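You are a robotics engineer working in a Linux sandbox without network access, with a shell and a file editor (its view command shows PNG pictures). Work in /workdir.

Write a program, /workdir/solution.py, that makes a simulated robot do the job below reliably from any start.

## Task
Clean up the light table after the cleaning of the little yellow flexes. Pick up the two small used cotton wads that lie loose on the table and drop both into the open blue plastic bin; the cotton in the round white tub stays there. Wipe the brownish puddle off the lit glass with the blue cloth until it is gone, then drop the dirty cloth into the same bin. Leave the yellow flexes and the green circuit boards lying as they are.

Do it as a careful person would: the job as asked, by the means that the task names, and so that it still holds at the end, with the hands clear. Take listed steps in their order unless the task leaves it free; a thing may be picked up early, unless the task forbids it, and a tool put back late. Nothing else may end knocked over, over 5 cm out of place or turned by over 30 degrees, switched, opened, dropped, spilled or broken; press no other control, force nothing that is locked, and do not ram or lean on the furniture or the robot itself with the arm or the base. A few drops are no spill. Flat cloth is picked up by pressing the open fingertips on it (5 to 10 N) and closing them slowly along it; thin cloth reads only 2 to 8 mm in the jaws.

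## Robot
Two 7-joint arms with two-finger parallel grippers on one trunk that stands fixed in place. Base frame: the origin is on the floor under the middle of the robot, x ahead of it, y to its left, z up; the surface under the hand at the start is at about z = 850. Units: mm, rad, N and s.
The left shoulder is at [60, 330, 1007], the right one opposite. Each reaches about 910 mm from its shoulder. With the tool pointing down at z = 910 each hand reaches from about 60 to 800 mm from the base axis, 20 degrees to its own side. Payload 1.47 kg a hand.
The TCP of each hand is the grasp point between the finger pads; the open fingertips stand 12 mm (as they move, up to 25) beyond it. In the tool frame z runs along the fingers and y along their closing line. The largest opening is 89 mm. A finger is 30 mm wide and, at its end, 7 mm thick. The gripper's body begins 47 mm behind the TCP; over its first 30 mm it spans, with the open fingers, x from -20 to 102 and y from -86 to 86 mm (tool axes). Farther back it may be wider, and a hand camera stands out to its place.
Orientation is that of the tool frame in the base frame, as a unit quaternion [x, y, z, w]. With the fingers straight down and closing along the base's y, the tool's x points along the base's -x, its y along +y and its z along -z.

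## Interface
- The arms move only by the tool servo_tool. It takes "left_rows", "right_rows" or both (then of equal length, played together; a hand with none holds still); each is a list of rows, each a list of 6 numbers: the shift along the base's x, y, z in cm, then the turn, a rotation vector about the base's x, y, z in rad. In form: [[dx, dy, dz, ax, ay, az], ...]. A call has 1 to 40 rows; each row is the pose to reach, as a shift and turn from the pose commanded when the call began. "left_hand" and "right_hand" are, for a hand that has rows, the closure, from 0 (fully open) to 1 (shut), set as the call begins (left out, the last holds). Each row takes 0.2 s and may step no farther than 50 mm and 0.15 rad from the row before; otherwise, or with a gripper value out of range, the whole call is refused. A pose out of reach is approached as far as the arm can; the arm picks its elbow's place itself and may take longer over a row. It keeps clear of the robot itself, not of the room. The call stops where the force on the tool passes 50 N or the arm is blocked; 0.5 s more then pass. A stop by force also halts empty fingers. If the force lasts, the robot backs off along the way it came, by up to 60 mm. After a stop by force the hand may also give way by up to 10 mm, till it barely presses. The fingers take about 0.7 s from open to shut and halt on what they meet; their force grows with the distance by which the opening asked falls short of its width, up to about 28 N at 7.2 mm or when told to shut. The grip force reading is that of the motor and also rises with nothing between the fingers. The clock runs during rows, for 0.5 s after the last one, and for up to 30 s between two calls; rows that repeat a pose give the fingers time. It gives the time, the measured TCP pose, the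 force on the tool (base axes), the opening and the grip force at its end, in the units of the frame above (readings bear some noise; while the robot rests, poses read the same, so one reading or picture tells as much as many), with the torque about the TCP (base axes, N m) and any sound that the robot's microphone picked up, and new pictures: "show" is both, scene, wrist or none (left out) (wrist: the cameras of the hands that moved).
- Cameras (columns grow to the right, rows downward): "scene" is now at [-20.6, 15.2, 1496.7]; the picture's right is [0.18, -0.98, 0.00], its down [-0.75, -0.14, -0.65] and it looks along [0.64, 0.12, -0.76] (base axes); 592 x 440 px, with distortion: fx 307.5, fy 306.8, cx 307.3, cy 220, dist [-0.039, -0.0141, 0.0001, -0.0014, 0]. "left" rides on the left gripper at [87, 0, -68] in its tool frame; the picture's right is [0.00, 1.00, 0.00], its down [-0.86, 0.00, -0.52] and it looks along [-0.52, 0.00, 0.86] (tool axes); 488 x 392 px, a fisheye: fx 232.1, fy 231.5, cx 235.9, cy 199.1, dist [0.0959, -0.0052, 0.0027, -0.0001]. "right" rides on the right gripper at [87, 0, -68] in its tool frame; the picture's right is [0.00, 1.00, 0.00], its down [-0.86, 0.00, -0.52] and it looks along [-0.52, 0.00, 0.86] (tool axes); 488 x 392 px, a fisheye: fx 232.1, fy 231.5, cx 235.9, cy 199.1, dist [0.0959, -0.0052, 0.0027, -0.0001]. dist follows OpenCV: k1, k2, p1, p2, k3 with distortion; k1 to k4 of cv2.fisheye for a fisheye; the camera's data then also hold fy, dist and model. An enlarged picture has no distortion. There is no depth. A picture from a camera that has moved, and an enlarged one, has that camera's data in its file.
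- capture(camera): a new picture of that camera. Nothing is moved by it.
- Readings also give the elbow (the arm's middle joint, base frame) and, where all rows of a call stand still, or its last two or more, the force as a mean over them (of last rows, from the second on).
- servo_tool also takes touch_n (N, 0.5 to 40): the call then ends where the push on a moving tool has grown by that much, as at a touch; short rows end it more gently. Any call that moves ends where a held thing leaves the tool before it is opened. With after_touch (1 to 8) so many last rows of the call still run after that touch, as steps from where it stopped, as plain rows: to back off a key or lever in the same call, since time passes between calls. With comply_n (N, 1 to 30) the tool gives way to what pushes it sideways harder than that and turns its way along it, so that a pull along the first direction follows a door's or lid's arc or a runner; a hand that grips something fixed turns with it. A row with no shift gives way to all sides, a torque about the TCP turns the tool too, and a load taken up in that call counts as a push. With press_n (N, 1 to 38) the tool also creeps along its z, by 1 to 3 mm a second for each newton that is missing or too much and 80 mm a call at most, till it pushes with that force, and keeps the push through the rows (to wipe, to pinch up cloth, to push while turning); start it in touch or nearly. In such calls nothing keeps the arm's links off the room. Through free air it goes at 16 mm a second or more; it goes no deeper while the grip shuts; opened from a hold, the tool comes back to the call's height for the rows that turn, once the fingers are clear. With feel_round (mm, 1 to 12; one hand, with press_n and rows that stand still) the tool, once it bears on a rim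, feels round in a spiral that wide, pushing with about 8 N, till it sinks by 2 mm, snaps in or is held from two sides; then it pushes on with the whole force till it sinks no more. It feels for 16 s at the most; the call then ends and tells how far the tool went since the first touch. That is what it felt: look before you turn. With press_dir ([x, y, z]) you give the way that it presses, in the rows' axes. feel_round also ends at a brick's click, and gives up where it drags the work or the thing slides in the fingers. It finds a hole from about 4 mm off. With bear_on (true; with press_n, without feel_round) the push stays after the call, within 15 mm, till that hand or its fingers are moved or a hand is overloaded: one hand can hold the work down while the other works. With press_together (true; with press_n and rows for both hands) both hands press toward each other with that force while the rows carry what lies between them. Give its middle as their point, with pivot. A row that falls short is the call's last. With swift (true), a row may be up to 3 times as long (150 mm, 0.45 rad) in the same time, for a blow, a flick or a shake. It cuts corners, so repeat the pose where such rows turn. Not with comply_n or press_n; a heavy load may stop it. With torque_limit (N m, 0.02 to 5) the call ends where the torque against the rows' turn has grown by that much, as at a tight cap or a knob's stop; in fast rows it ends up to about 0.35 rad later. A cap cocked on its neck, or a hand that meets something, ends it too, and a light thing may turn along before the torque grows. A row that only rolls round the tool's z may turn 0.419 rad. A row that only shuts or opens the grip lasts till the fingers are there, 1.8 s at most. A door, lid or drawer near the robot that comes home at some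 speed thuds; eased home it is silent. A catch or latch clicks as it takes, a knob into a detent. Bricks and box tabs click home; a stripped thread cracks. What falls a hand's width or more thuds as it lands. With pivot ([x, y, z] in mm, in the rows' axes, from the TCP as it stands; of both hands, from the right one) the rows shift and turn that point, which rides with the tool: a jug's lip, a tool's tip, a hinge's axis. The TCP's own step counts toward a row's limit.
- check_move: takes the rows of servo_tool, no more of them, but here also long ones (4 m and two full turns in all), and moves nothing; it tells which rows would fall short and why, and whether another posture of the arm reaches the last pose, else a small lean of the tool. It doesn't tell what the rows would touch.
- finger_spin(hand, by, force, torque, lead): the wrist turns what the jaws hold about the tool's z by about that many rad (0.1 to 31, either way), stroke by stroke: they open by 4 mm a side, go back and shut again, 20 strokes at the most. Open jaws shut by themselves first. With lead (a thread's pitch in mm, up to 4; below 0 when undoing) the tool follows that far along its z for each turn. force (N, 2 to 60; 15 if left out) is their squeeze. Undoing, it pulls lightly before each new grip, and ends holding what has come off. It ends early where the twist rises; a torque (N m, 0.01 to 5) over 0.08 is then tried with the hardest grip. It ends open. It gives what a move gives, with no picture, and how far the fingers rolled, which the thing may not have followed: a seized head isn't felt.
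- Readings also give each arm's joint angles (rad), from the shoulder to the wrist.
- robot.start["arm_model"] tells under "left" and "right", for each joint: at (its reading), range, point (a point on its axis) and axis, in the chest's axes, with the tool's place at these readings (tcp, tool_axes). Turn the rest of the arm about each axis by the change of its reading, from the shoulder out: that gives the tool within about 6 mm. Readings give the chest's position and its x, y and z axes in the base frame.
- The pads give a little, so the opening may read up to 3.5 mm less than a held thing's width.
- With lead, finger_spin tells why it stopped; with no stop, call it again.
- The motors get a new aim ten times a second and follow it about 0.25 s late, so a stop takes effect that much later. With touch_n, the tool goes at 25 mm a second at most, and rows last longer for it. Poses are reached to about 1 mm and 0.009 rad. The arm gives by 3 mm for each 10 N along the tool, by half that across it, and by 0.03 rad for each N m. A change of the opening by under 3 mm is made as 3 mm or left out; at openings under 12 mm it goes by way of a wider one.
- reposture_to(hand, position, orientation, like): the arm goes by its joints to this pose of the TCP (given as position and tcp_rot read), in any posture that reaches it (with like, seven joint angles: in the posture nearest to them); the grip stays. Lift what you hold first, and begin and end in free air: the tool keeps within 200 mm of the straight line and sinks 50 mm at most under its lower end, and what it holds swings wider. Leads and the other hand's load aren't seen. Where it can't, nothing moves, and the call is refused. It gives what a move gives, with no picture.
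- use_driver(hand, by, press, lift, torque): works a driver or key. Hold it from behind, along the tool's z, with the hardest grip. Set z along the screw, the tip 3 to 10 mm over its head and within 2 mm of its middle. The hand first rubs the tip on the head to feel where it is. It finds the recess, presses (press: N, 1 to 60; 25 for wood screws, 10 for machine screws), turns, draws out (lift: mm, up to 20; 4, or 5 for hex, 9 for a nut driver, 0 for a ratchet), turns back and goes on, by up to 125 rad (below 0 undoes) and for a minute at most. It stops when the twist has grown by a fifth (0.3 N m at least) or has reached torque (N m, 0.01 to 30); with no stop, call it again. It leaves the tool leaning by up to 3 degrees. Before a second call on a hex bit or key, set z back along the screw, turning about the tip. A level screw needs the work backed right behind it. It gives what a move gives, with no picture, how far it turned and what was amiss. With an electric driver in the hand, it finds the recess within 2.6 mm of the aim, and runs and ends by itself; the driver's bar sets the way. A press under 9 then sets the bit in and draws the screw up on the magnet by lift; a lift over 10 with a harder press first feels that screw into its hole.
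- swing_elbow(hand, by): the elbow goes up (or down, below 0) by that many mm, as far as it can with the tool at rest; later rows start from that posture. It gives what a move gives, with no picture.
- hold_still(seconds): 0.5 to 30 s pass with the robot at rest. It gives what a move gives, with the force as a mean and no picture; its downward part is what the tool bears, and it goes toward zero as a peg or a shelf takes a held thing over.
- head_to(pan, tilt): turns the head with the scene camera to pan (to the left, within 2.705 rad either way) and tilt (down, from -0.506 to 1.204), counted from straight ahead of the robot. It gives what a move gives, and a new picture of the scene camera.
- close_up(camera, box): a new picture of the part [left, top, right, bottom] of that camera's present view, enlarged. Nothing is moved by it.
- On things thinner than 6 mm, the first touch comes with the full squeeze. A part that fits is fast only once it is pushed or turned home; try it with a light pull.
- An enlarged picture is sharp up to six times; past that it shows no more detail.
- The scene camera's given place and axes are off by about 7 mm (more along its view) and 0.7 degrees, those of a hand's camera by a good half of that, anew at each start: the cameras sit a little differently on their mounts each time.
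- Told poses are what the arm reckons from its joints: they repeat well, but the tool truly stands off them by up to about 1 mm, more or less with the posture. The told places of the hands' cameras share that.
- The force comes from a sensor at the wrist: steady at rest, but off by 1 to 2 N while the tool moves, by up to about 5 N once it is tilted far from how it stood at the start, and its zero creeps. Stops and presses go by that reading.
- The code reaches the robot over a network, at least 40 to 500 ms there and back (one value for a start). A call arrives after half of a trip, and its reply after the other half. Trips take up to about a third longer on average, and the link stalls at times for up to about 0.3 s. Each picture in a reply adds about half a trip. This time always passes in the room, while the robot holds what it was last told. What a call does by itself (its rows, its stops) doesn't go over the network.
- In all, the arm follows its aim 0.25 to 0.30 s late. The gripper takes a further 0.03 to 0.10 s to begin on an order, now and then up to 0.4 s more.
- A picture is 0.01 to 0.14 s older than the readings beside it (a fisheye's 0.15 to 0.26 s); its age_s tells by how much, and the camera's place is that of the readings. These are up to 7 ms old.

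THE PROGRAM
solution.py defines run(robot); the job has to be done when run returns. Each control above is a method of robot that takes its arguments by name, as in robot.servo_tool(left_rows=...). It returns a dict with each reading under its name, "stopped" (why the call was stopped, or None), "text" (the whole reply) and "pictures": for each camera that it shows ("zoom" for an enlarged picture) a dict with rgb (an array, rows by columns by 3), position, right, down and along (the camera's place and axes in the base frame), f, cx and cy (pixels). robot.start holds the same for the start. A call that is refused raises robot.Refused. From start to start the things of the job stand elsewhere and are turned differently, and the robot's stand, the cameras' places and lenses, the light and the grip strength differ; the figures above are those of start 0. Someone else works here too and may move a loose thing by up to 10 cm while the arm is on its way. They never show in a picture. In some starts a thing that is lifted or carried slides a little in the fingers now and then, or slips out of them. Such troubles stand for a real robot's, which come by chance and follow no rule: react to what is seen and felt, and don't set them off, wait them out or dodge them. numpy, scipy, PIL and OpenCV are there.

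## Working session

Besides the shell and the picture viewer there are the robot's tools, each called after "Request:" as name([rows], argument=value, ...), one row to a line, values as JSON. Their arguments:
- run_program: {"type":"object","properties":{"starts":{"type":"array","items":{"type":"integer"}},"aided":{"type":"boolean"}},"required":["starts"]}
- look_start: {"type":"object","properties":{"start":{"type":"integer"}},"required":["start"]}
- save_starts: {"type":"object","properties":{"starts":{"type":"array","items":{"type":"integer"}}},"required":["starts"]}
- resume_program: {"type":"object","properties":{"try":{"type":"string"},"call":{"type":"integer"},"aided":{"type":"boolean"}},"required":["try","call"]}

Start 0 reads:
t: 0.0
left_position: [367.8, 134.7, 1191.9]
left_tcp_rot: [0.0, 1.0, 0.0, 0.002]
left_wrist_force: [0.0, 0.0, 0.0]
left_ft_torque: [0.0, 0.0, 0.0]
left_grip_width: 88.9
left_finger_force: 0.1
left_joint angles: [1.016, -0.321, -0.337, 1.693, -0.108, 1.751, -2.466]
left_elbow: [51.0, 378.0, 1301.1]
right_position: [365.6, -140.0, 1210.8]
right_tcp_rot: [0.0, 1.0, 0.0, 0.0]
right_wrist_force: [0.0, 0.0, 0.0]
right_ft_torque: [0.0, 0.0, 0.0]
right_grip_width: 88.9
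right_finger_force: 0.0
right_joint angles: [1.065, -0.312, -0.377, 1.618, -0.117, 1.812, -2.464]
right_elbow: [55.9, -377.0, 1300.9]
chest position: [0.0, 0.1, 1007.3]
chest axes: [[1.0, -0.0002, 0.0], [0.0002, 1.0, 0.0], [0.0, 0.0, 1.0]]
head pan, tilt: [0.183, 0.862]
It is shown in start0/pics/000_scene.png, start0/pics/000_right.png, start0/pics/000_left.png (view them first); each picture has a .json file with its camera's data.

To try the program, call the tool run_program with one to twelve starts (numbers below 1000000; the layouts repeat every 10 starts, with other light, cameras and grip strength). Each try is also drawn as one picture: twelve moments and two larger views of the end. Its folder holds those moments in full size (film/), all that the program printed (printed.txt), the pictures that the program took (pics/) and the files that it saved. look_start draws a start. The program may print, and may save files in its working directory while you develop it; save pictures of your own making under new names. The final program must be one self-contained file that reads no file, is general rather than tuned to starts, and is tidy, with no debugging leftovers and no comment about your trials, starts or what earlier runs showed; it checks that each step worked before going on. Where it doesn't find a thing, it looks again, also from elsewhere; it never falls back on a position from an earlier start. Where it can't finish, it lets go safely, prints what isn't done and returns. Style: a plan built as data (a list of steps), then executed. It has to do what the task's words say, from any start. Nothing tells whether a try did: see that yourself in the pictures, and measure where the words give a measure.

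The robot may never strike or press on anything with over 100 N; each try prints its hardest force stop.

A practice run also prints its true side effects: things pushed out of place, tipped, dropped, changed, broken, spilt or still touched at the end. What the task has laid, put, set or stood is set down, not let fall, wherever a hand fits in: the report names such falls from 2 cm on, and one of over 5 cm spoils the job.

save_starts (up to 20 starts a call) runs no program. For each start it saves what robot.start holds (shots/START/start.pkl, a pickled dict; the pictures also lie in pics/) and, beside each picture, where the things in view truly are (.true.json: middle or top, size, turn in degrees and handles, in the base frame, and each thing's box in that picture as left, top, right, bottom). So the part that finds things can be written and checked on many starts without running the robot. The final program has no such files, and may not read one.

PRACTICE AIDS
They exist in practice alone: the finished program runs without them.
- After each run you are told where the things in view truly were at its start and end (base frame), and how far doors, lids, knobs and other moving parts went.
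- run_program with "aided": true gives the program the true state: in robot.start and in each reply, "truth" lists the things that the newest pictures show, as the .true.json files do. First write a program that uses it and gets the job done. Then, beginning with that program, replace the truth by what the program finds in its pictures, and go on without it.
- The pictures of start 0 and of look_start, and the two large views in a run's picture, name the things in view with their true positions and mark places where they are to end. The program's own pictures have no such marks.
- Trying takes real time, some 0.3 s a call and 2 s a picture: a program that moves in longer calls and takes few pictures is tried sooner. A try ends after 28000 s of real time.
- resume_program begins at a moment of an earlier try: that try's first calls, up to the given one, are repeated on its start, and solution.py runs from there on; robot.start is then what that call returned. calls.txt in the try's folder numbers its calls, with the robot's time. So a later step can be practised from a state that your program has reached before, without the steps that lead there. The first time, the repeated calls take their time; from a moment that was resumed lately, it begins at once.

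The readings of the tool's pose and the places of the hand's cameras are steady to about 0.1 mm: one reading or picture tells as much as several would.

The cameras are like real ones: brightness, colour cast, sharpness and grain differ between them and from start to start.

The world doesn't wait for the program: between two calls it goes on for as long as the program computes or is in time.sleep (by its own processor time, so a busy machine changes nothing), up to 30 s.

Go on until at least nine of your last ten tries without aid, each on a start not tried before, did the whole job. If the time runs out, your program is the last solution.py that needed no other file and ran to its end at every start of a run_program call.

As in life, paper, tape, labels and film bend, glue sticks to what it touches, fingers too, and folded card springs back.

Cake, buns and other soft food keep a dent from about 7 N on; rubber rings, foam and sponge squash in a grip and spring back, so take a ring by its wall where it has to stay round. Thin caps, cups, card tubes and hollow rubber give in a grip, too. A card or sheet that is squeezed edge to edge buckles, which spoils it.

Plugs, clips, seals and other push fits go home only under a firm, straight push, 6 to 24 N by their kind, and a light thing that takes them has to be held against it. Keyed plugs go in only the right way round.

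```bash
cd /workdir; ls -laR . | head -50; cat start0/pics/*.json; nproc; free -g; python3 -V
```

```text
.:
total 16
drwxr-xr-x  4 agent agent 4096 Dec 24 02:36 .
drwxr-xr-x 22 root  root  4096 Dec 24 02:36 ..
drwxr-xr-x  2 agent agent 4096 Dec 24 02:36 pics
drwxr-xr-x  3 agent agent 4096 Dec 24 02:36 start0

./pics:
total 8
drwxr-xr-x 2 agent agent 4096 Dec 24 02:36 .
drwxr-xr-x 4 agent agent 4096 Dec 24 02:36 ..

./start0:
total 12
drwxr-xr-x 3 agent agent 4096 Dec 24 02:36 .
drwxr-xr-x 4 agent agent 4096 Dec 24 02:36 ..
drwxr-xr-x 2 agent agent 4096 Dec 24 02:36 pics

./start0/pics:
total 936
drwxr-xr-x 2 agent agent   4096 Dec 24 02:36 .
drwxr-xr-x 3 agent agent   4096 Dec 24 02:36 ..
-rw-r--r-- 1 agent agent    270 Jan  1  1970 000_left.json
-rw-r--r-- 1 agent agent 270216 Jan  1  1970 000_left.png
-rw-r--r-- 1 agent agent    272 Jan  1  1970 000_right.json
-rw-r--r-- 1 agent agent 275961 Jan  1  1970 000_right.png
-rw-r--r-- 1 agent agent    273 Jan  1  1970 000_scene.json
-rw-r--r-- 1 agent agent 385689 Jan  1  1970 000_scene.png
{"position": [281.3, 134.1, 1259.5], "right": [0.0013, 1.0, -0.0009], "down": [0.854, -0.0006, 0.5202], "along": [0.5202, -0.0014, -0.854], "f": 232.1, "cx": 235.9, "cy": 199.1, "fy": 231.5, "dist": [0.0959, -0.0052, 0.0027, -0.0001], "model": "fisheye", "age_s": 0.205}{"position": [277.9, -140.8, 1278.4], "right": [0.0012, 1.0, 0.0001], "down": [0.8555, -0.0011, 0.5179], "along": [0.5179, -0.0006, -0.8555], "f": 232.1, "cx": 235.9, "cy": 199.1, "fy": 231.5, "dist": [0.0959, -0.0052, 0.0027, -0.0001], "model": "fisheye", "age_s": 0.197}{"position": [-20.6, 15.2, 1496.7], "right": [0.1826, -0.9832, 0.0], "down": [-0.747, -0.1387, -0.6502], "along": [0.6393, 0.1187, -0.7597], "f": 307.5, "cx": 307.3, "cy": 220.0, "fy": 306.8, "dist": [-0.039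, -0.0141, 0.0001, -0.0014, 0], "model": "radial", "age_s": 0.094}2
               total        used        free      shared  buff/cache   available
Mem:               3           0           3           0           0           3
Swap:              0           0           0
Python 3.13.15
```

View /workdir/start0/pics/000_scene.png

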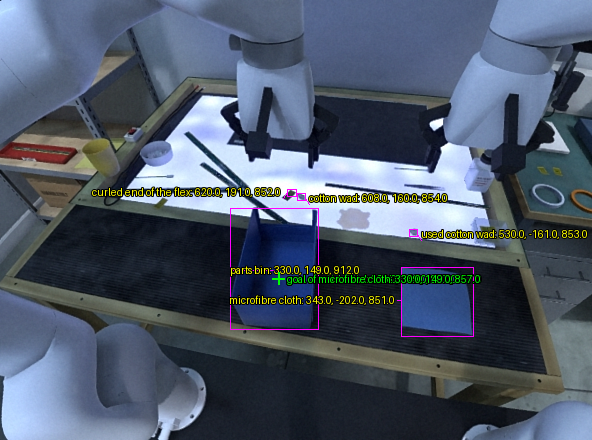

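View /workdir/start0/pics/000_left.png

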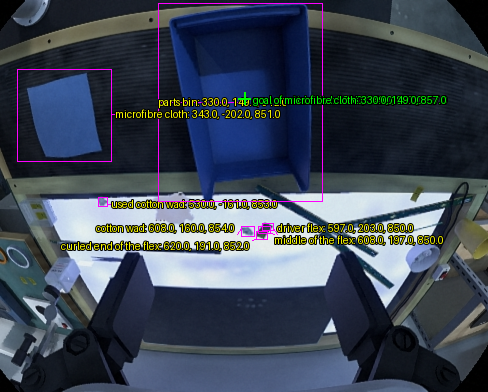

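View /workdir/start0/pics/000_right.png

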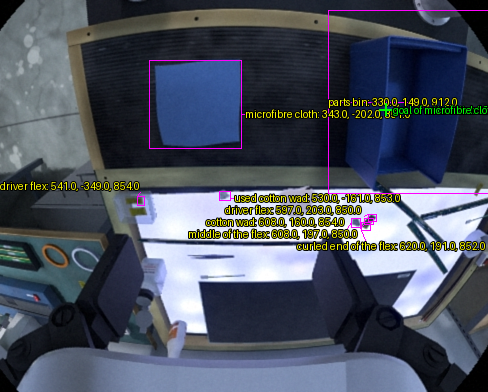

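Request:
save_starts(starts=[0,1,2,3,4,5,6,7,8,9,10,11,12,13,14,15,16,17,18,19])

```text
shots/0: start.pkl, pics/000_scene.true.json, pics/000_right.true.json, pics/000_left.true.json
shots/1: start.pkl, pics/000_scene.true.json, pics/000_right.true.json, pics/000_left.true.json
shots/2: start.pkl, pics/000_scene.true.json, pics/000_right.true.json, pics/000_left.true.json
shots/3: start.pkl, pics/000_scene.true.json, pics/000_right.true.json, pics/000_left.true.json
start 4: the simulator could not run this start; take another
shots/5: start.pkl, pics/000_scene.true.json, pics/000_right.true.json, pics/000_left.true.json
shots/6: start.pkl, pics/000_scene.true.json, pics/000_right.true.json, pics/000_left.true.json
shots/7: start.pkl, pics/000_scene.true.json, pics/000_right.true.json, pics/000_left.true.json
shots/8: start.pkl, pics/000_scene.true.json, pics/000_right.true.json, pics/000_left.true.json
start 9: the simulator could not run this start; take another
shots/10: start.pkl, pics/000_scene.true.json, pics/000_right.true.json, pics/000_left.true.json
shots/11: start.pkl, pics/000_scene.true.json, pics/000_right.true.json, pics/000_left.true.json
shots/12: start.pkl, pics/000_scene.true.json, pics/000_right.true.json, pics/000_left.true.json
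shots/13: start.pkl, pics/000_scene.true.json, pics/000_right.true.json, pics/000_left.true.json
start 14: the simulator could not run this start; take another
shots/15: start.pkl, pics/000_scene.true.json, pics/000_right.true.json, pics/000_left.true.json
shots/16: start.pkl, pics/000_scene.true.json, pics/000_right.true.json, pics/000_left.true.json
shots/17: start.pkl, pics/000_scene.true.json, pics/000_right.true.json, pics/000_left.true.json
shots/18: start.pkl, pics/000_scene.true.json, pics/000_right.true.json, pics/000_left.true.json
start 19: the simulator could not run this start; take another
```

Request:
look_start(start=1)

```text
t: 0.0
left_position: [333.6, 205.3, 1262.1]
left_tcp_rot: [0.0, 1.0, 0.0, 0.0]
left_wrist_force: [0.0, 0.0, 0.0]
left_ft_torque: [0.0, 0.0, 0.0]
left_grip_width: 88.7
left_finger_force: 0.1
left_joint angles: [1.098, -0.424, -0.405, 1.518, -0.18, 2.012, -2.494]
left_elbow: [42.9, 407.8, 1294.1]
right_position: [327.1, -330.3, 1229.5]
right_tcp_rot: [0.0, 1.0, -0.001, 0.0]
right_wrist_force: [0.0, 0.0, 0.0]
right_ft_torque: [0.0, 0.0, 0.0]
right_grip_width: 88.7
right_finger_force: 0.1
right_joint angles: [0.932, -0.663, -0.457, 1.737, -0.304, 1.998, -2.709]
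right_elbow: [-7.2, -459.0, 1267.1]
chest position: [-0.0, 0.2, 1007.0]
chest axes: [[1.0, 0.0, 0.0], [0.0, 1.0, 0.0], [0.0, 0.0, 1.0]]
head pan, tilt: [0.103, 0.822]
pictures: runs/002_start1/pics/000_scene.png, runs/002_start1/pics/000_right.png, runs/002_start1/pics/000_left.png
```

```bash
cd /workdir; ls -R shots/0 runs; cat shots/0/pics/000_scene.true.json; echo; cat shots/0/pics/000_right.true.json; echo; python3 -c "
import pickle
d=pickle.load(open('shots/0/start.pkl','rb'))
for k,v in d.items():
    if k=='pictures':
        for c,p in v.items(): print(c,{a:(b.shape if hasattr(b,'shape') else b) for a,b in p.items()})
    else: print(k,repr(v))
"; python3 -c "import cv2,scipy,numpy,PIL;print(cv2.__version__,scipy.__version__,numpy.__version__)"; pip list 2>/dev/null
```

```text
runs:
002_start1

runs/002_start1:
pics

runs/002_start1/pics:
000_left.json
000_left.png
000_right.json
000_right.png
000_scene.json
000_scene.png

shots/0:
pics
start.pkl

shots/0/pics:
000_left.json
000_left.png
000_left.true.json
000_right.json
000_right.png
000_right.true.json
000_scene.json
000_scene.png
000_scene.true.json
{"time_s": 0.0, "things": [{"name": "used cotton wad", "centre": [530.0, -161.0, 853.0], "corners": [[540.0, -166.0, 852.0], [531.0, -149.0, 852.0], [520.0, -161.0, 852.0], [521.0, -168.0, 853.0]], "top_z": 858.0, "box": [409, 229, 417, 236]}, {"name": "parts bin", "centre": [330.0, 149.0, 912.0], "size": [150.0, 235.0, 125.0], "yaw": 97.0, "tilt": 0, "foot_top_z": [850.0, 975.0], "handles": [[444.0, 163.0, 915.0]], "box": [230, 208, 318, 329]}, {"name": "cotton wad", "centre": [608.0, 160.0, 854.0], "corners": [[619.0, 165.0, 854.0], [615.0, 173.0, 853.0], [598.0, 161.0, 856.0], [601.0, 147.0, 856.0]], "top_z": 860.0, "box": [297, 193, 305, 200]}, {"name": "microfibre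 cloth", "centre": [343.0, -202.0, 851.0], "corners": [[417.0, -275.0, 851.0], [413.0, -128.0, 851.0], [266.0, -128.0, 851.0], [270.0, -275.0, 851.0]], "top_z": 853.0, "own_corners": [[266.0, -128.0, 851.0], [270.0, -275.0, 851.0], [417.0, -275.0, 851.0], [413.0, -128.0, 851.0]], "lies_open": 1.0, "box": [401, 267, 473, 336]}, {"name": "driver flex", "centre": [597.0, 203.0, 850.0], "size": [13.0, 23.0, 0.0], "yaw": -28.0, "tilt": 0, "foot_top_z": [850.0, 850.0]}, {"name": "middle of the flex", "centre": [608.0, 197.0, 850.0], "moves": "turns", "axis": [0.47, 0.88, 0.0], "pivot": [603.0, 200.0, 850.0], "now": 0.0, "shut_open": [0.0, 80.0]}, {"name": "curled end of the flex", "centre": [620.0, 191.0, 852.0], "moves": "turns", "axis": [0.47, 0.88, 0.0], "pivot": [614.0, 194.0, 850.0], "now": 1.3, "shut_open": [0.0, 80.0], "box": [287, 189, 296, 196]}, {"name": "driver flex", "centre": [541.0, -349.0, 854.0], "size": [13.0, 23.0, 0.0], "yaw": -94.0, "tilt": 0, "foot_top_z": [854.0, 854.0]}]}
{"time_s": 0.0, "things": [{"name": "used cotton wad", "centre": [530.0, -161.0, 853.0], "corners": [[540.0, -166.0, 852.0], [531.0, -149.0, 852.0], [520.0, -161.0, 852.0], [521.0, -168.0, 853.0]], "top_z": 858.0, "box": [219, 191, 230, 200]}, {"name": "parts bin", "centre": [330.0, 149.0, 912.0], "size": [150.0, 235.0, 125.0], "yaw": 97.0, "tilt": 0, "foot_top_z": [850.0, 975.0], "handles": [[444.0, 163.0, 915.0]], "box": [328, 10, 489, 193]}, {"name": "cotton wad", "centre": [608.0, 160.0, 854.0], "corners": [[619.0, 165.0, 854.0], [615.0, 173.0, 853.0], [598.0, 161.0, 856.0], [601.0, 147.0, 856.0]], "top_z": 860.0, "box": [351, 218, 360, 227]}, {"name": "microfibre cloth", "centre": [343.0, -202.0, 851.0], "corners": [[417.0, -275.0, 851.0], [413.0, -128.0, 851.0], [266.0, -128.0, 851.0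], [270.0, -275.0, 851.0]], "top_z": 853.0, "own_corners": [[266.0, -128.0, 851.0], [270.0, -275.0, 851.0], [417.0, -275.0, 851.0], [413.0, -128.0, 851.0]], "lies_open": 1.0, "box": [149, 60, 241, 148]}, {"name": "driver flex", "centre": [597.0, 203.0, 850.0], "size": [13.0, 23.0, 0.0], "yaw": -28.0, "tilt": 0, "foot_top_z": [850.0, 850.0], "box": [368, 214, 376, 221]}, {"name": "middle of the flex", "centre": [608.0, 197.0, 850.0], "moves": "turns", "axis": [0.47, 0.88, 0.0], "pivot": [603.0, 200.0, 850.0], "now": 0.0, "shut_open": [0.0, 80.0], "box": [364, 218, 373, 224]}, {"name": "curled end of the flex", "centre": [620.0, 191.0, 852.0], "moves": "turns", "axis": [0.47, 0.88, 0.0], "pivot": [614.0, 194.0, 850.0], "now": 1.3, "shut_open": [0.0, 80.0], "box": [361, 222, 370, 230]}, {"name": "driver flex", "centre": [541.0, -349.0, 854.0], "size": [13.0, 23.0, 0.0], "yaw": -94.0, "tilt": 0, "foot_top_z": [854.0, 854.0], "box": [137, 196, 144, 205]}]}
stopped None
text 't: 0.0\nleft_position: [367.8, 134.7, 1191.9]\nleft_tcp_rot: [0.0, 1.0, 0.0, 0.002]\nleft_wrist_force: [0.0, 0.0, 0.0]\nleft_ft_torque: [0.0, 0.0, 0.0]\nleft_grip_width: 88.9\nleft_finger_force: 0.1\nleft_joint angles: [1.016, -0.321, -0.337, 1.693, -0.108, 1.751, -2.466]\nleft_elbow: [51.0, 378.0, 1301.1]\nright_position: [365.6, -140.0, 1210.8]\nright_tcp_rot: [0.0, 1.0, 0.0, 0.0]\nright_wrist_force: [0.0, 0.0, 0.0]\nright_ft_torque: [0.0, 0.0, 0.0]\nright_grip_width: 88.9\nright_finger_force: 0.0\nright_joint angles: [1.065, -0.312, -0.377, 1.618, -0.117, 1.812, -2.464]\nright_elbow: [55.9, -377.0, 1300.9]\nchest position: [0.0, 0.1, 1007.3]\nchest axes: [[1.0, -0.0002, 0.0], [0.0002, 1.0, 0.0], [0.0, 0.0, 1.0]]\nhead pan, tilt: [0.183, 0.862]'
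t 0.0
left_position [367.8, 134.7, 1191.9]
left_tcp_rot [0.0, 1.0, 0.0, 0.002]
left_wrist_force [0.0, 0.0, 0.0]
left_ft_torque [0.0, 0.0, 0.0]
left_grip_width 88.9
left_finger_force 0.1
left_joint angles [1.016, -0.321, -0.337, 1.693, -0.108, 1.751, -2.466]
left_elbow [51.0, 378.0, 1301.1]
right_position [365.6, -140.0, 1210.8]
right_tcp_rot [0.0, 1.0, 0.0, 0.0]
right_wrist_force [0.0, 0.0, 0.0]
right_ft_torque [0.0, 0.0, 0.0]
right_grip_width 88.9
right_finger_force 0.0
right_joint angles [1.065, -0.312, -0.377, 1.618, -0.117, 1.812, -2.464]
right_elbow [55.9, -377.0, 1300.9]
chest position [0.0, 0.1, 1007.3]
chest axes [[1.0, -0.0002, 0.0], [0.0002, 1.0, 0.0], [0.0, 0.0, 1.0]]
head pan, tilt [0.183, 0.862]
scene {'position': (3,), 'right': (3,), 'down': (3,), 'along': (3,), 'f': 307.5, 'cx': 307.3, 'cy': 220.0, 'fy': 306.8, 'dist': (5,), 'model': 'radial', 'age_s': 0.094, 'rgb': (440, 592, 3)}
right {'position': (3,), 'right': (3,), 'down': (3,), 'along': (3,), 'f': 232.1, 'cx': 235.9, 'cy': 199.1, 'fy': 231.5, 'dist': (4,), 'model': 'fisheye', 'age_s': 0.197, 'rgb': (392, 488, 3)}
left {'position': (3,), 'right': (3,), 'down': (3,), 'along': (3,), 'f': 232.1, 'cx': 235.9, 'cy': 199.1, 'fy': 231.5, 'dist': (4,), 'model': 'fisheye', 'age_s': 0.205, 'rgb': (392, 488, 3)}
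arm_model {'left': {'at': [1.01578, -0.32149, -0.3372, 1.69245, -0.10804, 1.75004, -2.46685], 'range': [[-3.05433, 3.05433], [-2.02458, 2.05949], [-3.05433, 3.05433], [-0.05236, 3.15905], [-3.05433, 3.05433], [-1.65806, 3.10669], [-3.05433, 3.05433]], 'point': [[60.0, 330.0, 0.0], [60.0, 330.0, 0.0], [11.2, 408.7, 278.0], [50.8, 377.9, 293.6], [307.9, 182.4, 431.4], [307.9, 182.4, 431.4], [367.5, 134.9, 334.6]], 'axis': [[0.0, 0.0, -1.0], [0.8499, 0.5269, 0.0], [0.1665, -0.2685, -0.9488], [0.6367, 0.764, -0.1045], [-0.7676, 0.615, -0.1808], [0.625, 0.7806, 0.0015], [-0.0029, 0.0004, 1.0]], 'slides': [False, False, False, False, False, False, False], 'tcp': [368.0, 134.8, 184.8], 'tool_axes': [[-1.0, 0.0005, -0.0029], [0.0005, 1.0, -0.0004], [0.0029, -0.0004, -1.0]]}, 'right': {'at': [1.06465, -0.31189, -0.37664, 1.61844, -0.11624, 1.812, -2.46475], 'range': [[-3.05433, 3.05433], [-2.02458, 2.05949], [-3.05433, 3.05433], [-0.05236, 3.15905], [-3.05433, 3.05433], [-1.65806, 3.10669], [-3.05433, 3.05433]], 'point': [[60.0, -330.0, 0.0], [60.0, -330.0, 0.0], [16.4, -408.6, 278.9], [55.8, -377.4, 293.8], [306.4, -187.7, 450.6], [306.4, -187.7, 450.6], [365.7, -140.1, 353.7]], 'axis': [[0.0, 0.0, 1.0], [-0.8747, 0.4848, 0.0], [-0.1487, -0.2684, 0.9518], [-0.6436, 0.757, 0.1129], [0.757, 0.6079, 0.2396], [-0.6262, 0.7797, 0.0002], [0.0004, 0.0006, -1.0]], 'slides': [False, False, False, False, False, False, False], 'tcp': [365.7, -140.0, 203.9], 'tool_axes': [[-1.0, 0.0002, -0.0004], [0.0002, 1.0, 0.0006], [0.0004, 0.0006, -1.0]]}}
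4.12.0 1.16.1 2.3.5
```

View /workdir/runs/002_start1/pics/000_scene.png

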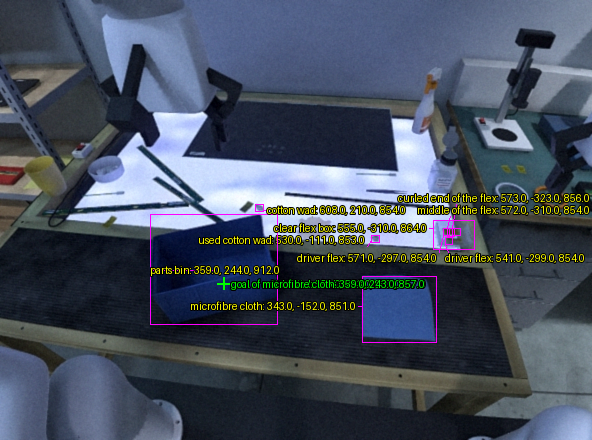

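```bash
cd /workdir; mkdir -p dev view; cat > dev/summ.py <<'E'
import pickle, json, glob, os, numpy as np, cv2
ims=[]
for s in sorted(int(os.path.basename(p)) for p in glob.glob('shots/*')):
    d=pickle.load(open(f'shots/{s}/start.pkl','rb'))
    th={}
    for c in ('scene','left','right'):
        for t in json.load(open(f'shots/{s}/pics/000_{c}.true.json'))['things']:
            th[(t['name'],tuple(t['centre']))]=t
    print('start',s,d['left_position'],d['right_position'],d['head pan, tilt'],d['pictures']['scene']['position'])
    for (n,c),t in th.items():
        if 'of the flex' in n: continue
        print('   ',n,c,t.get('size',''),t.get('yaw',''),t.get('top_z',''), t.get('corners','') if 'cloth' in n else '')
    im=d['pictures']['scene']['rgb'].copy()
    cv2.putText(im,str(s),(5,30),0,1,(255,255,0),2)
    ims.append(im)
for k in range(0,len(ims),4):
    g=ims[k:k+4]
    while len(g)<4: g.append(np.zeros_like(g[0]))
    cv2.imwrite(f'view/scenes{k//4}.png',np.vstack([np.hstack(g[:2]),np.hstack(g[2:])])[:,:,::-1])
E
python3 dev/summ.py
```

```text
start 0 [367.8, 134.7, 1191.9] [365.6, -140.0, 1210.8] [0.183, 0.862] [ -20.6   15.2 1496.7]
    used cotton wad (530.0, -161.0, 853.0)   858.0 
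    parts bin (330.0, 149.0, 912.0) [150.0, 235.0, 125.0] 97.0  
    cotton wad (608.0, 160.0, 854.0)   860.0 
    microfibre cloth (343.0, -202.0, 851.0)   853.0 [[417.0, -275.0, 851.0], [413.0, -128.0, 851.0], [266.0, -128.0, 851.0], [270.0, -275.0, 851.0]]
    driver flex (597.0, 203.0, 850.0) [13.0, 23.0, 0.0] -28.0  
    driver flex (541.0, -349.0, 854.0) [13.0, 23.0, 0.0] -94.0  
start 1 [333.6, 205.3, 1262.1] [327.1, -330.3, 1229.5] [0.103, 0.822] [ -17.3    8.8 1500.1]
    used cotton wad (530.0, -111.0, 853.0)   858.0 
    parts bin (359.0, 244.0, 912.0) [150.0, 235.0, 125.0] 23.0  
    cotton wad (608.0, 210.0, 854.0)   860.0 
    microfibre cloth (343.0, -152.0, 851.0)   853.0 [[417.0, -225.0, 851.0], [413.0, -78.0, 851.0], [266.0, -78.0, 851.0], [270.0, -225.0, 851.0]]
    driver flex (541.0, -299.0, 854.0) [13.0, 23.0, 0.0] -94.0  
    clear flex box (555.0, -310.0, 864.0) [85.0, 70.0, 28.0] -90.0  
    driver flex (571.0, -297.0, 854.0) [13.0, 23.0, 0.0] -87.0  
start 2 [343.2, 189.4, 1214.4] [326.9, -329.8, 1214.6] [0.194, 1.052] [ -32.9   13.5 1482.2]
    used cotton wad (530.0, -111.0, 853.0)   858.0 
    parts bin (341.0, 223.0, 912.0) [150.0, 235.0, 125.0] 129.0  
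    cotton wad (608.0, 210.0, 854.0)   860.0 
    microfibre cloth (343.0, -152.0, 851.0)   853.0 [[417.0, -225.0, 851.0], [413.0, -78.0, 851.0], [266.0, -78.0, 851.0], [270.0, -225.0, 851.0]]
    driver flex (541.0, -299.0, 854.0) [13.0, 23.0, 0.0] -94.0  
    clear flex box (555.0, -310.0, 864.0) [85.0, 70.0, 28.0] -90.0  
    driver flex (571.0, -297.0, 854.0) [13.0, 23.0, 0.0] -87.0  
    driver flex (597.0, 254.0, 850.0) [13.0, 23.0, 0.0] -28.0  
start 3 [358.2, 158.0, 1196.3] [296.9, -119.1, 1293.0] [0.096, 0.901] [ -21.8    7.7 1493.6]
    used cotton wad (530.0, -111.0, 853.0)   858.0 
    parts bin (380.0, 60.0, 912.0) [150.0, 235.0, 125.0] 11.0  
    cotton wad (608.0, 210.0, 854.0)   860.0 
    microfibre cloth (343.0, -152.0, 851.0)   853.0 [[417.0, -225.0, 851.0], [413.0, -78.0, 851.0], [266.0, -78.0, 851.0], [270.0, -225.0, 851.0]]
    driver flex (597.0, 253.0, 850.0) [13.0, 23.0, 0.0] -28.0  
start 5 [334.0, 203.8, 1221.3] [308.4, -86.9, 1248.1] [0.099, 0.794] [ -15.8    8.6 1502.5]
    used cotton wad (530.0, -61.0, 853.0)   858.0 
    parts bin (572.0, 355.0, 912.0) [150.0, 235.0, 125.0] -141.0  
    microfibre cloth (343.0, -102.0, 851.0)   853.0 [[417.0, -175.0, 851.0], [413.0, -28.0, 851.0], [266.0, -28.0, 851.0], [270.0, -175.0, 851.0]]
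start 6 [362.1, 149.7, 1224.3] [295.8, -124.4, 1287.7] [0.122, 0.981] [ -27.2    9.2 1487.3]
    used cotton wad (530.0, -111.0, 853.0)   858.0 
    parts bin (334.0, 76.0, 912.0) [150.0, 235.0, 125.0] 81.0  
    cotton wad (608.0, 210.0, 854.0)   860.0 
    microfibre cloth (343.0, -152.0, 851.0)   853.0 [[417.0, -225.0, 851.0], [413.0, -78.0, 851.0], [266.0, -78.0, 851.0], [270.0, -225.0, 851.0]]
start 7 [350.3, 176.2, 1236.5] [326.7, -329.9, 1237.9] [0.094, 0.874] [ -20.2    7.6 1495.7]
    used cotton wad (530.0, -161.0, 853.0)   858.0 
    parts bin (309.0, 216.0, 912.0) [150.0, 235.0, 125.0] 23.0  
    cotton wad (608.0, 160.0, 854.0)   860.0 
    microfibre cloth (343.0, -202.0, 851.0)   853.0 [[417.0, -275.0, 851.0], [413.0, -128.0, 851.0], [266.0, -128.0, 851.0], [270.0, -275.0, 851.0]]
    clear flex box (555.0, -360.0, 864.0) [85.0, 70.0, 28.0] -90.0  
start 8 [311.6, 76.3, 1279.3] [347.6, -180.8, 1260.5] [-0.288, 1.133] [ -40.4  -18.3 1476.7]
    used cotton wad (530.0, -211.0, 853.0)   858.0 
    parts bin (262.0, 62.0, 912.0) [150.0, 235.0, 125.0] 8.0  
    cotton wad (608.0, 110.0, 854.0)   860.0 
    microfibre cloth (343.0, -252.0, 851.0)   853.0 [[417.0, -325.0, 851.0], [413.0, -178.0, 851.0], [266.0, -178.0, 851.0], [270.0, -325.0, 851.0]]
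start 10 [360.4, 153.8, 1253.5] [367.9, -134.1, 1196.7] [-0.155, 0.901] [ -22.4  -12.5 1493.6]
    used cotton wad (530.0, -161.0, 853.0)   858.0 
    parts bin (332.0, 154.0, 912.0) [150.0, 235.0, 125.0] 95.0  
    cotton wad (608.0, 160.0, 854.0)   860.0 
    microfibre cloth (343.0, -202.0, 851.0)   853.0 [[417.0, -275.0, 851.0], [413.0, -128.0, 851.0], [266.0, -128.0, 851.0], [270.0, -275.0, 851.0]]
    driver flex (541.0, -349.0, 854.0) [13.0, 23.0, 0.0] -94.0  
    clear flex box (555.0, -360.0, 864.0) [85.0, 70.0, 28.0] -90.0  
start 11 [351.5, 172.7, 1260.9] [327.1, -329.8, 1229.4] [0.393, 0.965] [ -31.3   29.2 1488.6]
    used cotton wad (530.0, -111.0, 853.0)   858.0 
    parts bin (361.0, 245.0, 912.0) [150.0, 235.0, 125.0] 22.0  
    cotton wad (608.0, 210.0, 854.0)   860.0 
    microfibre cloth (343.0, -152.0, 851.0)   853.0 [[417.0, -225.0, 851.0], [413.0, -78.0, 851.0], [266.0, -78.0, 851.0], [270.0, -225.0, 851.0]]
    clear flex box (555.0, -310.0, 864.0) [85.0, 70.0, 28.0] -90.0  
    driver flex (571.0, -297.0, 854.0) [13.0, 23.0, 0.0] -87.0  
start 12 [342.5, 190.1, 1256.5] [326.9, -330.1, 1229.6] [0.284, 0.89] [ -24.1   22.8 1494.4]
    used cotton wad (530.0, -111.0, 853.0)   858.0 
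    parts bin (341.0, 223.0, 912.0) [150.0, 235.0, 125.0] 129.0  
    cotton wad (608.0, 210.0, 854.0)   860.0 
    microfibre cloth (343.0, -152.0, 851.0)   853.0 [[417.0, -225.0, 851.0], [413.0, -78.0, 851.0], [266.0, -78.0, 851.0], [270.0, -225.0, 851.0]]
    driver flex (541.0, -299.0, 854.0) [13.0, 23.0, 0.0] -94.0  
    clear flex box (555.0, -310.0, 864.0) [85.0, 70.0, 28.0] -90.0  
    driver flex (571.0, -297.0, 854.0) [13.0, 23.0, 0.0] -87.0  
start 13 [300.9, 109.7, 1295.8] [350.6, -175.1, 1198.6] [-0.073, 1.012] [ -29.    -5.4 1485.1]
    used cotton wad (530.0, -111.0, 853.0)   858.0 
    parts bin (380.0, 60.0, 912.0) [150.0, 235.0, 125.0] 11.0  
    cotton wad (608.0, 210.0, 854.0)   860.0 
    microfibre cloth (343.0, -152.0, 851.0)   853.0 [[417.0, -225.0, 851.0], [413.0, -78.0, 851.0], [266.0, -78.0, 851.0], [270.0, -225.0, 851.0]]
    driver flex (541.0, -299.0, 854.0) [13.0, 23.0, 0.0] -94.0  
    clear flex box (555.0, -310.0, 864.0) [85.0, 70.0, 28.0] -90.0  
    driver flex (571.0, -297.0, 854.0) [13.0, 23.0, 0.0] -87.0  
start 15 [298.9, 254.2, 1283.2] [381.4, -90.8, 1217.0] [0.309, 0.977] [ -30.    23.  1487.5]
    used cotton wad (530.0, -61.0, 853.0)   858.0 
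    parts bin (572.0, 355.0, 912.0) [150.0, 235.0, 125.0] -141.0  
    cotton wad (666.0, 250.0, 854.0)   860.0 
    microfibre cloth (343.0, -102.0, 851.0)   853.0 [[417.0, -175.0, 851.0], [413.0, -28.0, 851.0], [266.0, -28.0, 851.0], [270.0, -175.0, 851.0]]
    driver flex (541.0, -249.0, 854.0) [13.0, 23.0, 0.0] -94.0  
    clear flex box (555.0, -260.0, 864.0) [85.0, 70.0, 28.0] -90.0  
    driver flex (571.0, -247.0, 854.0) [13.0, 23.0, 0.0] -87.0  
start 16 [364.0, 144.5, 1256.9] [306.9, -92.5, 1259.6] [0.049, 1.019] [ -29.4    3.6 1484.4]
    used cotton wad (530.0, -111.0, 853.0)   858.0 
    parts bin (334.0, 76.0, 912.0) [150.0, 235.0, 125.0] 81.0  
    cotton wad (608.0, 210.0, 854.0)   860.0 
    microfibre cloth (343.0, -152.0, 851.0)   853.0 [[417.0, -225.0, 851.0], [413.0, -78.0, 851.0], [266.0, -78.0, 851.0], [270.0, -225.0, 851.0]]
start 17 [350.6, 174.3, 1186.6] [433.8, -330.0, 1186.9] [0.204, 0.901] [ -23.1   16.3 1493.6]
    used cotton wad (530.0, -161.0, 853.0)   858.0 
    parts bin (310.0, 216.0, 912.0) [150.0, 235.0, 125.0] 23.0  
    cotton wad (608.0, 160.0, 854.0)   860.0 
    microfibre cloth (343.0, -202.0, 851.0)   853.0 [[417.0, -275.0, 851.0], [413.0, -128.0, 851.0], [266.0, -128.0, 851.0], [270.0, -275.0, 851.0]]
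    driver flex (541.0, -349.0, 854.0) [13.0, 23.0, 0.0] -94.0  
    clear flex box (555.0, -360.0, 864.0) [85.0, 70.0, 28.0] -90.0  
    driver flex (571.0, -347.0, 854.0) [13.0, 23.0, 0.0] -87.0  
    solvent dish (750.0, -355.0, 970.0)    
    dispenser lid (786.0, -355.0, 999.0)    
    driver flex (597.0, 204.0, 850.0) [13.0, 23.0, 0.0] -28.0  
    solvent dispenser (750.0, -355.0, 914.0) [60.0, 60.0, 128.0] -90.0  
start 18 [302.4, 105.3, 1260.7] [341.1, -191.8, 1267.2] [-0.15, 0.962] [ -26.1  -11.5 1488.8]
    used cotton wad (530.0, -211.0, 853.0)   858.0 
    parts bin (262.0, 62.0, 912.0) [150.0, 235.0, 125.0] 8.0  
    cotton wad (608.0, 110.0, 854.0)   860.0 
    microfibre cloth (343.0, -252.0, 851.0)   853.0 [[417.0, -325.0, 851.0], [413.0, -178.0, 851.0], [266.0, -178.0, 851.0], [270.0, -325.0, 851.0]]
```

View /workdir/view/scenes0.png

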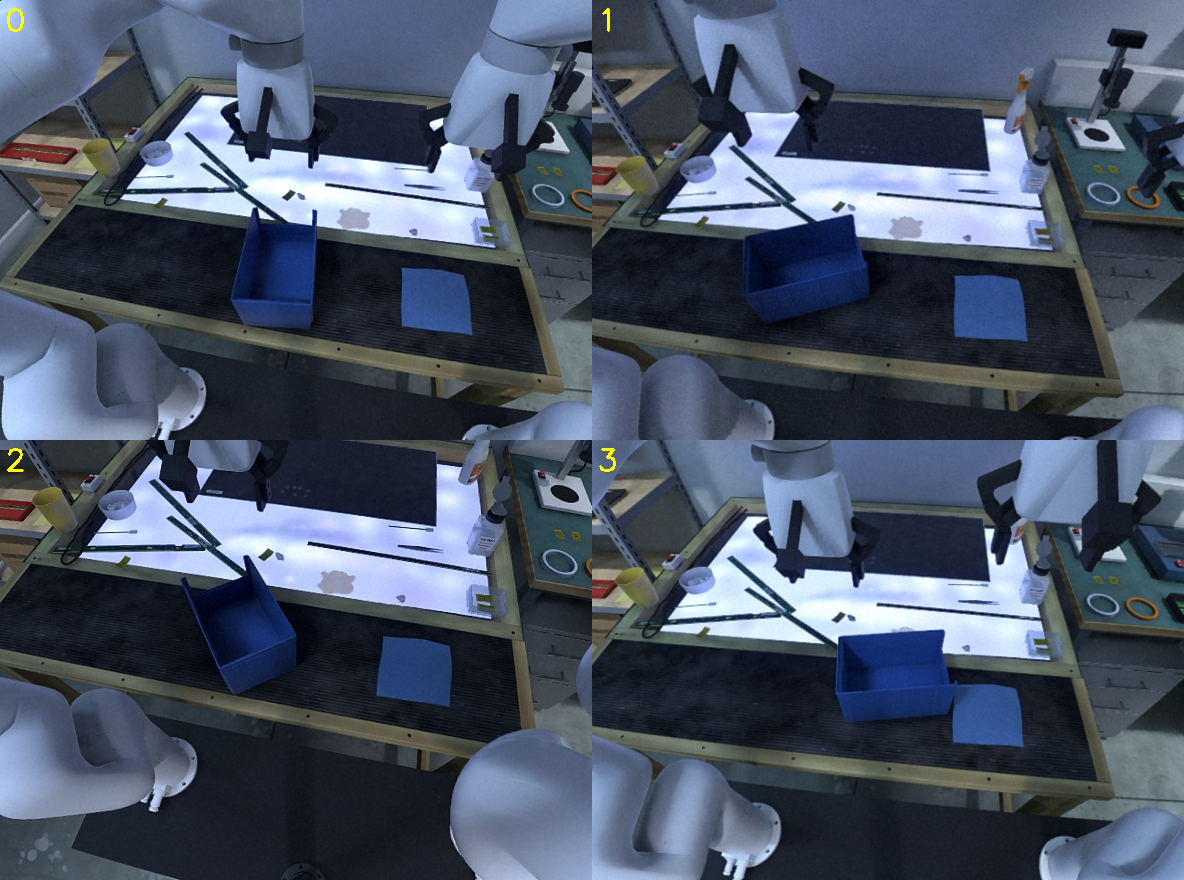

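View /workdir/view/scenes1.png

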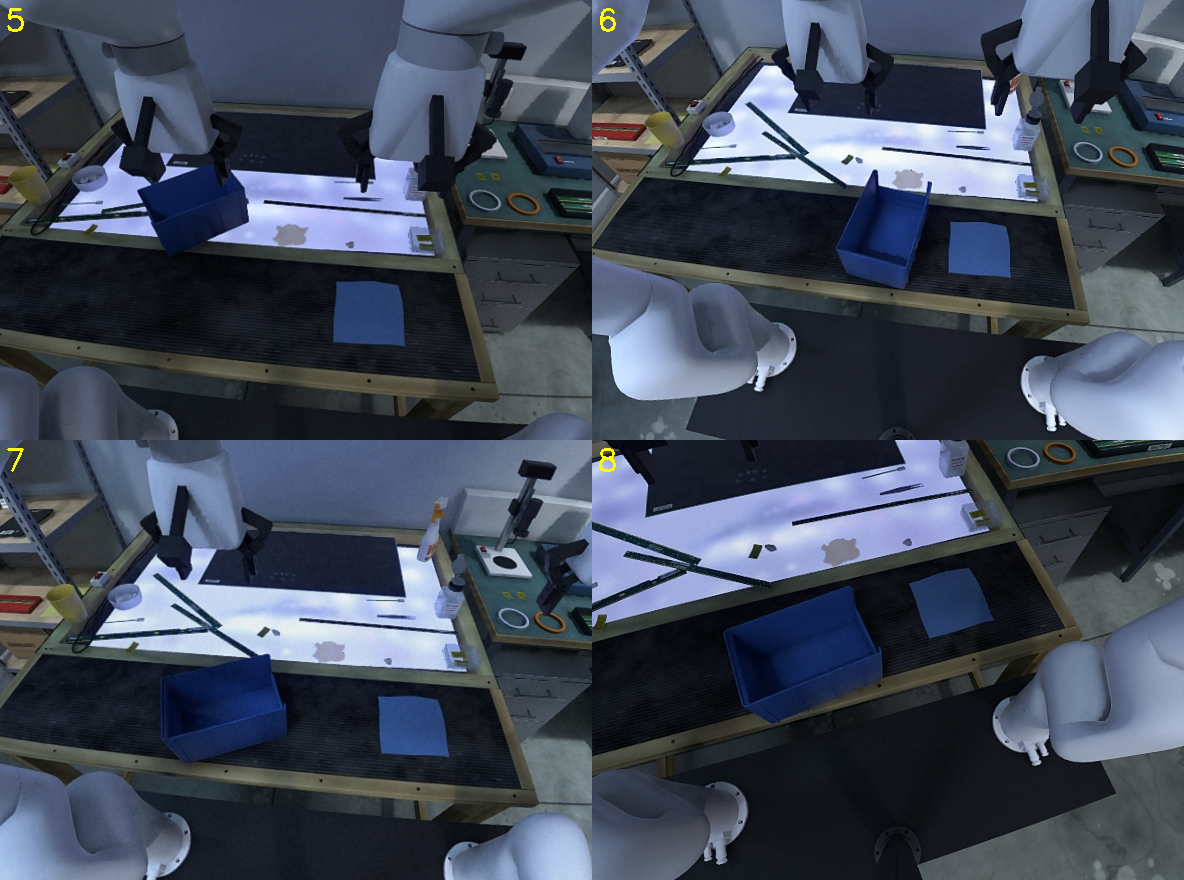

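View /workdir/view/scenes2.png

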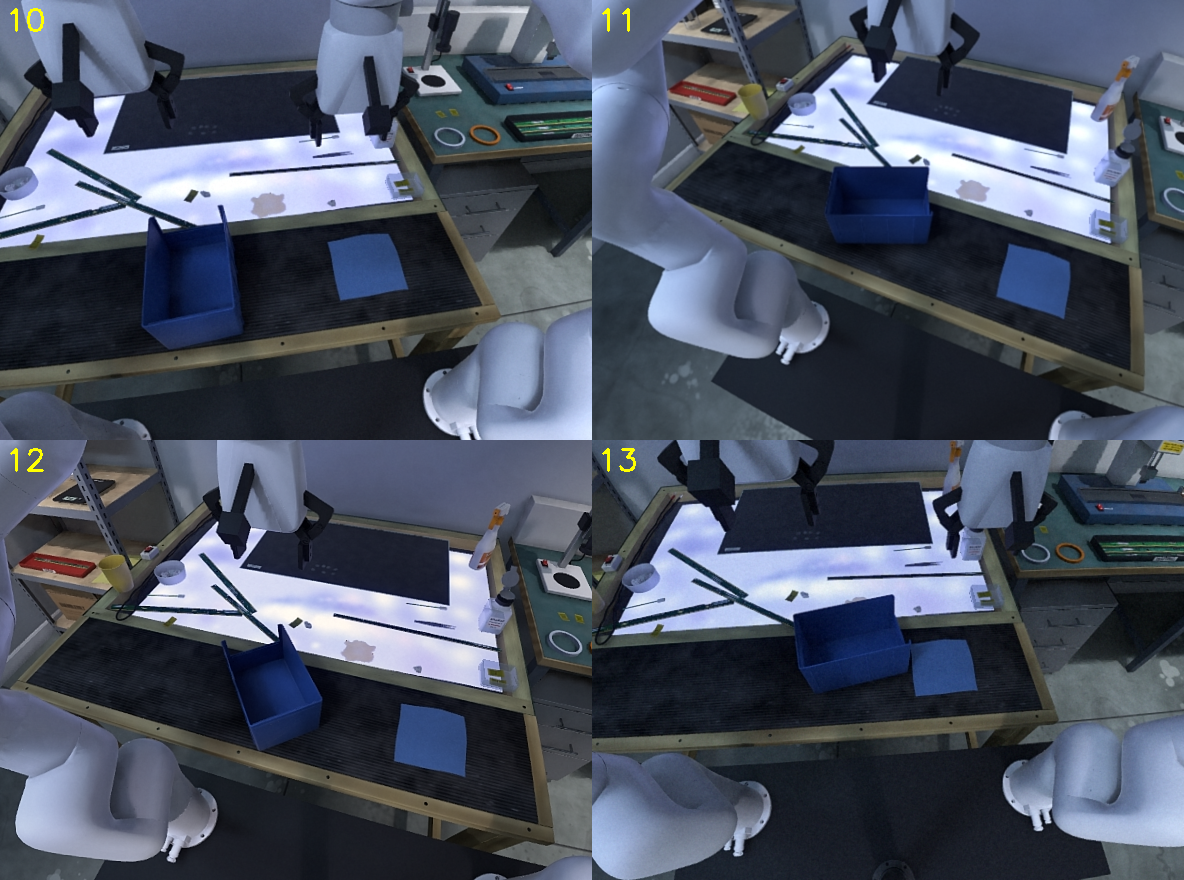

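View /workdir/view/scenes3.png

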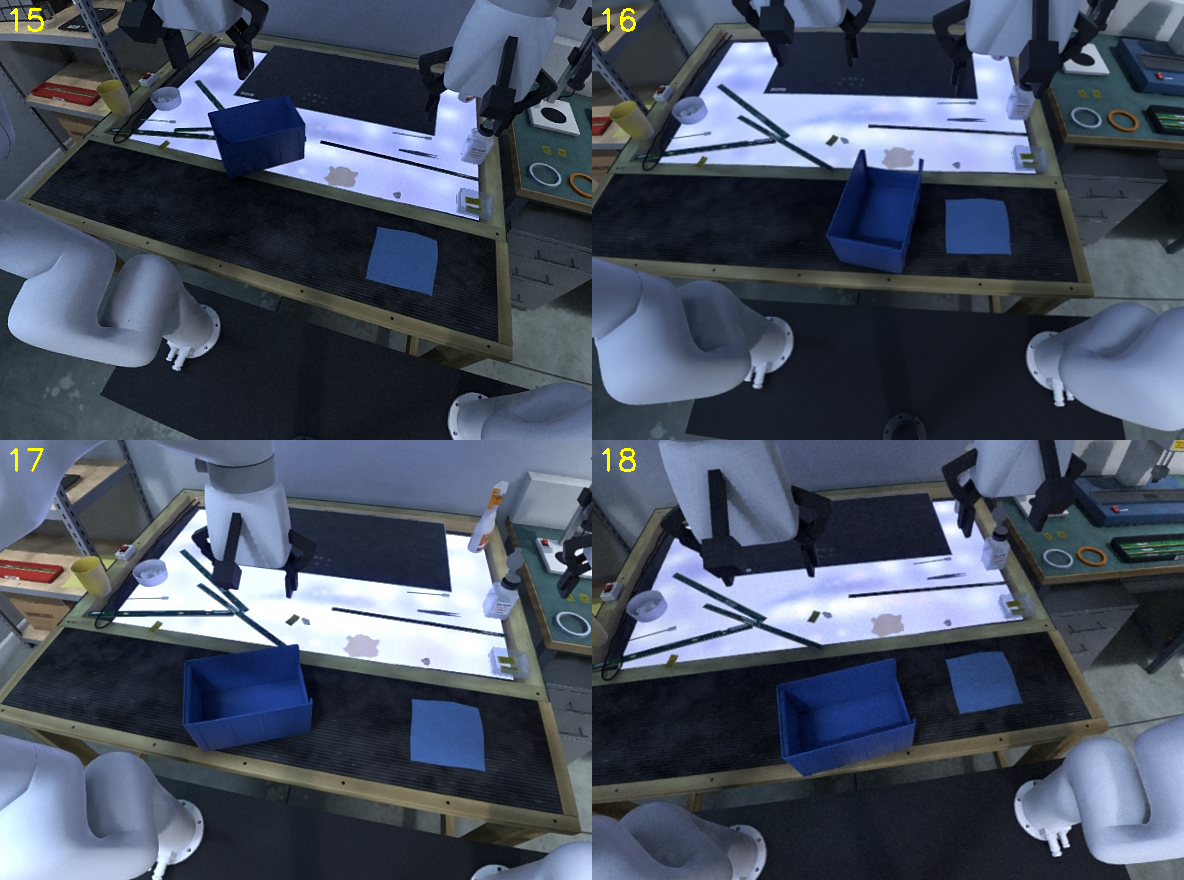

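```bash
cd /workdir; cat > dev/lib0.py <<'E'
import math, pickle, time
import numpy as np, cv2
from scipy.spatial.transform import Rotation as Rot

DOWN = Rot.from_quat([0, 1, 0, 0])
def down(yaw): return Rot.from_euler('z', yaw) * DOWN

class R:
    def __init__(s, robot):
        s.r = robot; s.last = dict(robot.start); s.n = 0
    def upd(s, rep):
        s.last.update(rep); return rep
    def pos(s, h): return np.array(s.last[h + '_position'], float)
    def rot(s, h): return Rot.from_quat(s.last[h + '_tcp_rot'])
    def rows(s, h, p, rot=None, step=45, astep=0.13):
        d = np.array(p, float) - s.pos(h)
        a = np.zeros(3) if rot is None else (rot * s.rot(h).inv()).as_rotvec()
        n = max(1, math.ceil(np.linalg.norm(d) / step), math.ceil(np.linalg.norm(a) / astep))
        return [list(map(float, np.r_[d * k / n / 10, a * k / n])) for k in range(1, n + 1)]
    def move(s, h, p, rot=None, grip=None, step=45, hold=0, **kw):
        rows = s.rows(h, p, rot, step)
        rows += [rows[-1]] * hold
        a = {h + '_rows': rows}
        if grip is not None: a[h + '_hand'] = grip
        rep = s.upd(s.r.servo_tool(**a, **kw))
        s.show(h, rep)
        return rep
    def show(s, h, rep):
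        print(f"t={rep['t']} {h} p={rep[h+'_position']} F={rep[h+'_wrist_force']} w={rep[h+'_grip_width']} gf={rep[h+'_finger_force']} j={rep[h+'_joint angles']} el={rep[h+'_elbow']} stop={rep['stopped']}")
    def save(s, name, pic):
        pickle.dump(pic, open(name + '.pkl', 'wb'))
E
cat dev/lib0.py > solution.py; cat >> solution.py <<'E'

def run(robot):
    r = R(robot)
    print(robot.start.get('truth'))
    r.move('left', [330, 480, 1200], down(0))
    r.move('right', [330, -480, 1200], down(0))
    rep = robot.head_to(pan=0.0, tilt=0.85); print(rep['text']); print(rep.keys()); r.save('head', rep['pictures']['scene'])
    rep = robot.close_up(camera='scene', box=[200, 150, 400, 300]); print(rep['text']); print({k: v for k, v in rep['pictures']['zoom'].items() if k != 'rgb'}, rep['pictures']['zoom']['rgb'].shape)
    r.save('zoom', rep['pictures']['zoom'])
    rep = r.move('right', [560, -160, 1100], down(0), show='wrist'); print(rep['text']); r.save('r1', rep['pictures']['right'])
    rep = r.move('right', [530, -161, 950], down(0), show='both'); r.save('r2', rep['pictures']['right'])
    rep = robot.close_up(camera='right', box=[180, 120, 300, 240]); r.save('r2z', rep['pictures']['zoom'])
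    rep = r.move('right', [530, -161, 890], down(0), grip=0.5, hold=2, show='both'); r.save('r3', rep['pictures']['right'])
    r.move('right', [530, -161, 1100], down(0))
    rep = r.move('right', [608, 160, 1100], down(0), show='wrist'); r.save('r4', rep['pictures']['right'])
    rep = r.move('right', [608, 160, 950], down(0), show='both'); r.save('r5', rep['pictures']['right'])
    rep = robot.close_up(camera='right', box=[180, 120, 300, 240]); r.save('r5z', rep['pictures']['zoom'])
    r.move('right', [560, 0, 1100], down(0))
    for a in (0.5, -0.5, 1.5, -1.5, 3.0, -3.0):
        print(a, robot.check_move(right_rows=[[0, 0, -20, 0, 0, a]])['text'])
E
```

```text
(no output)
```

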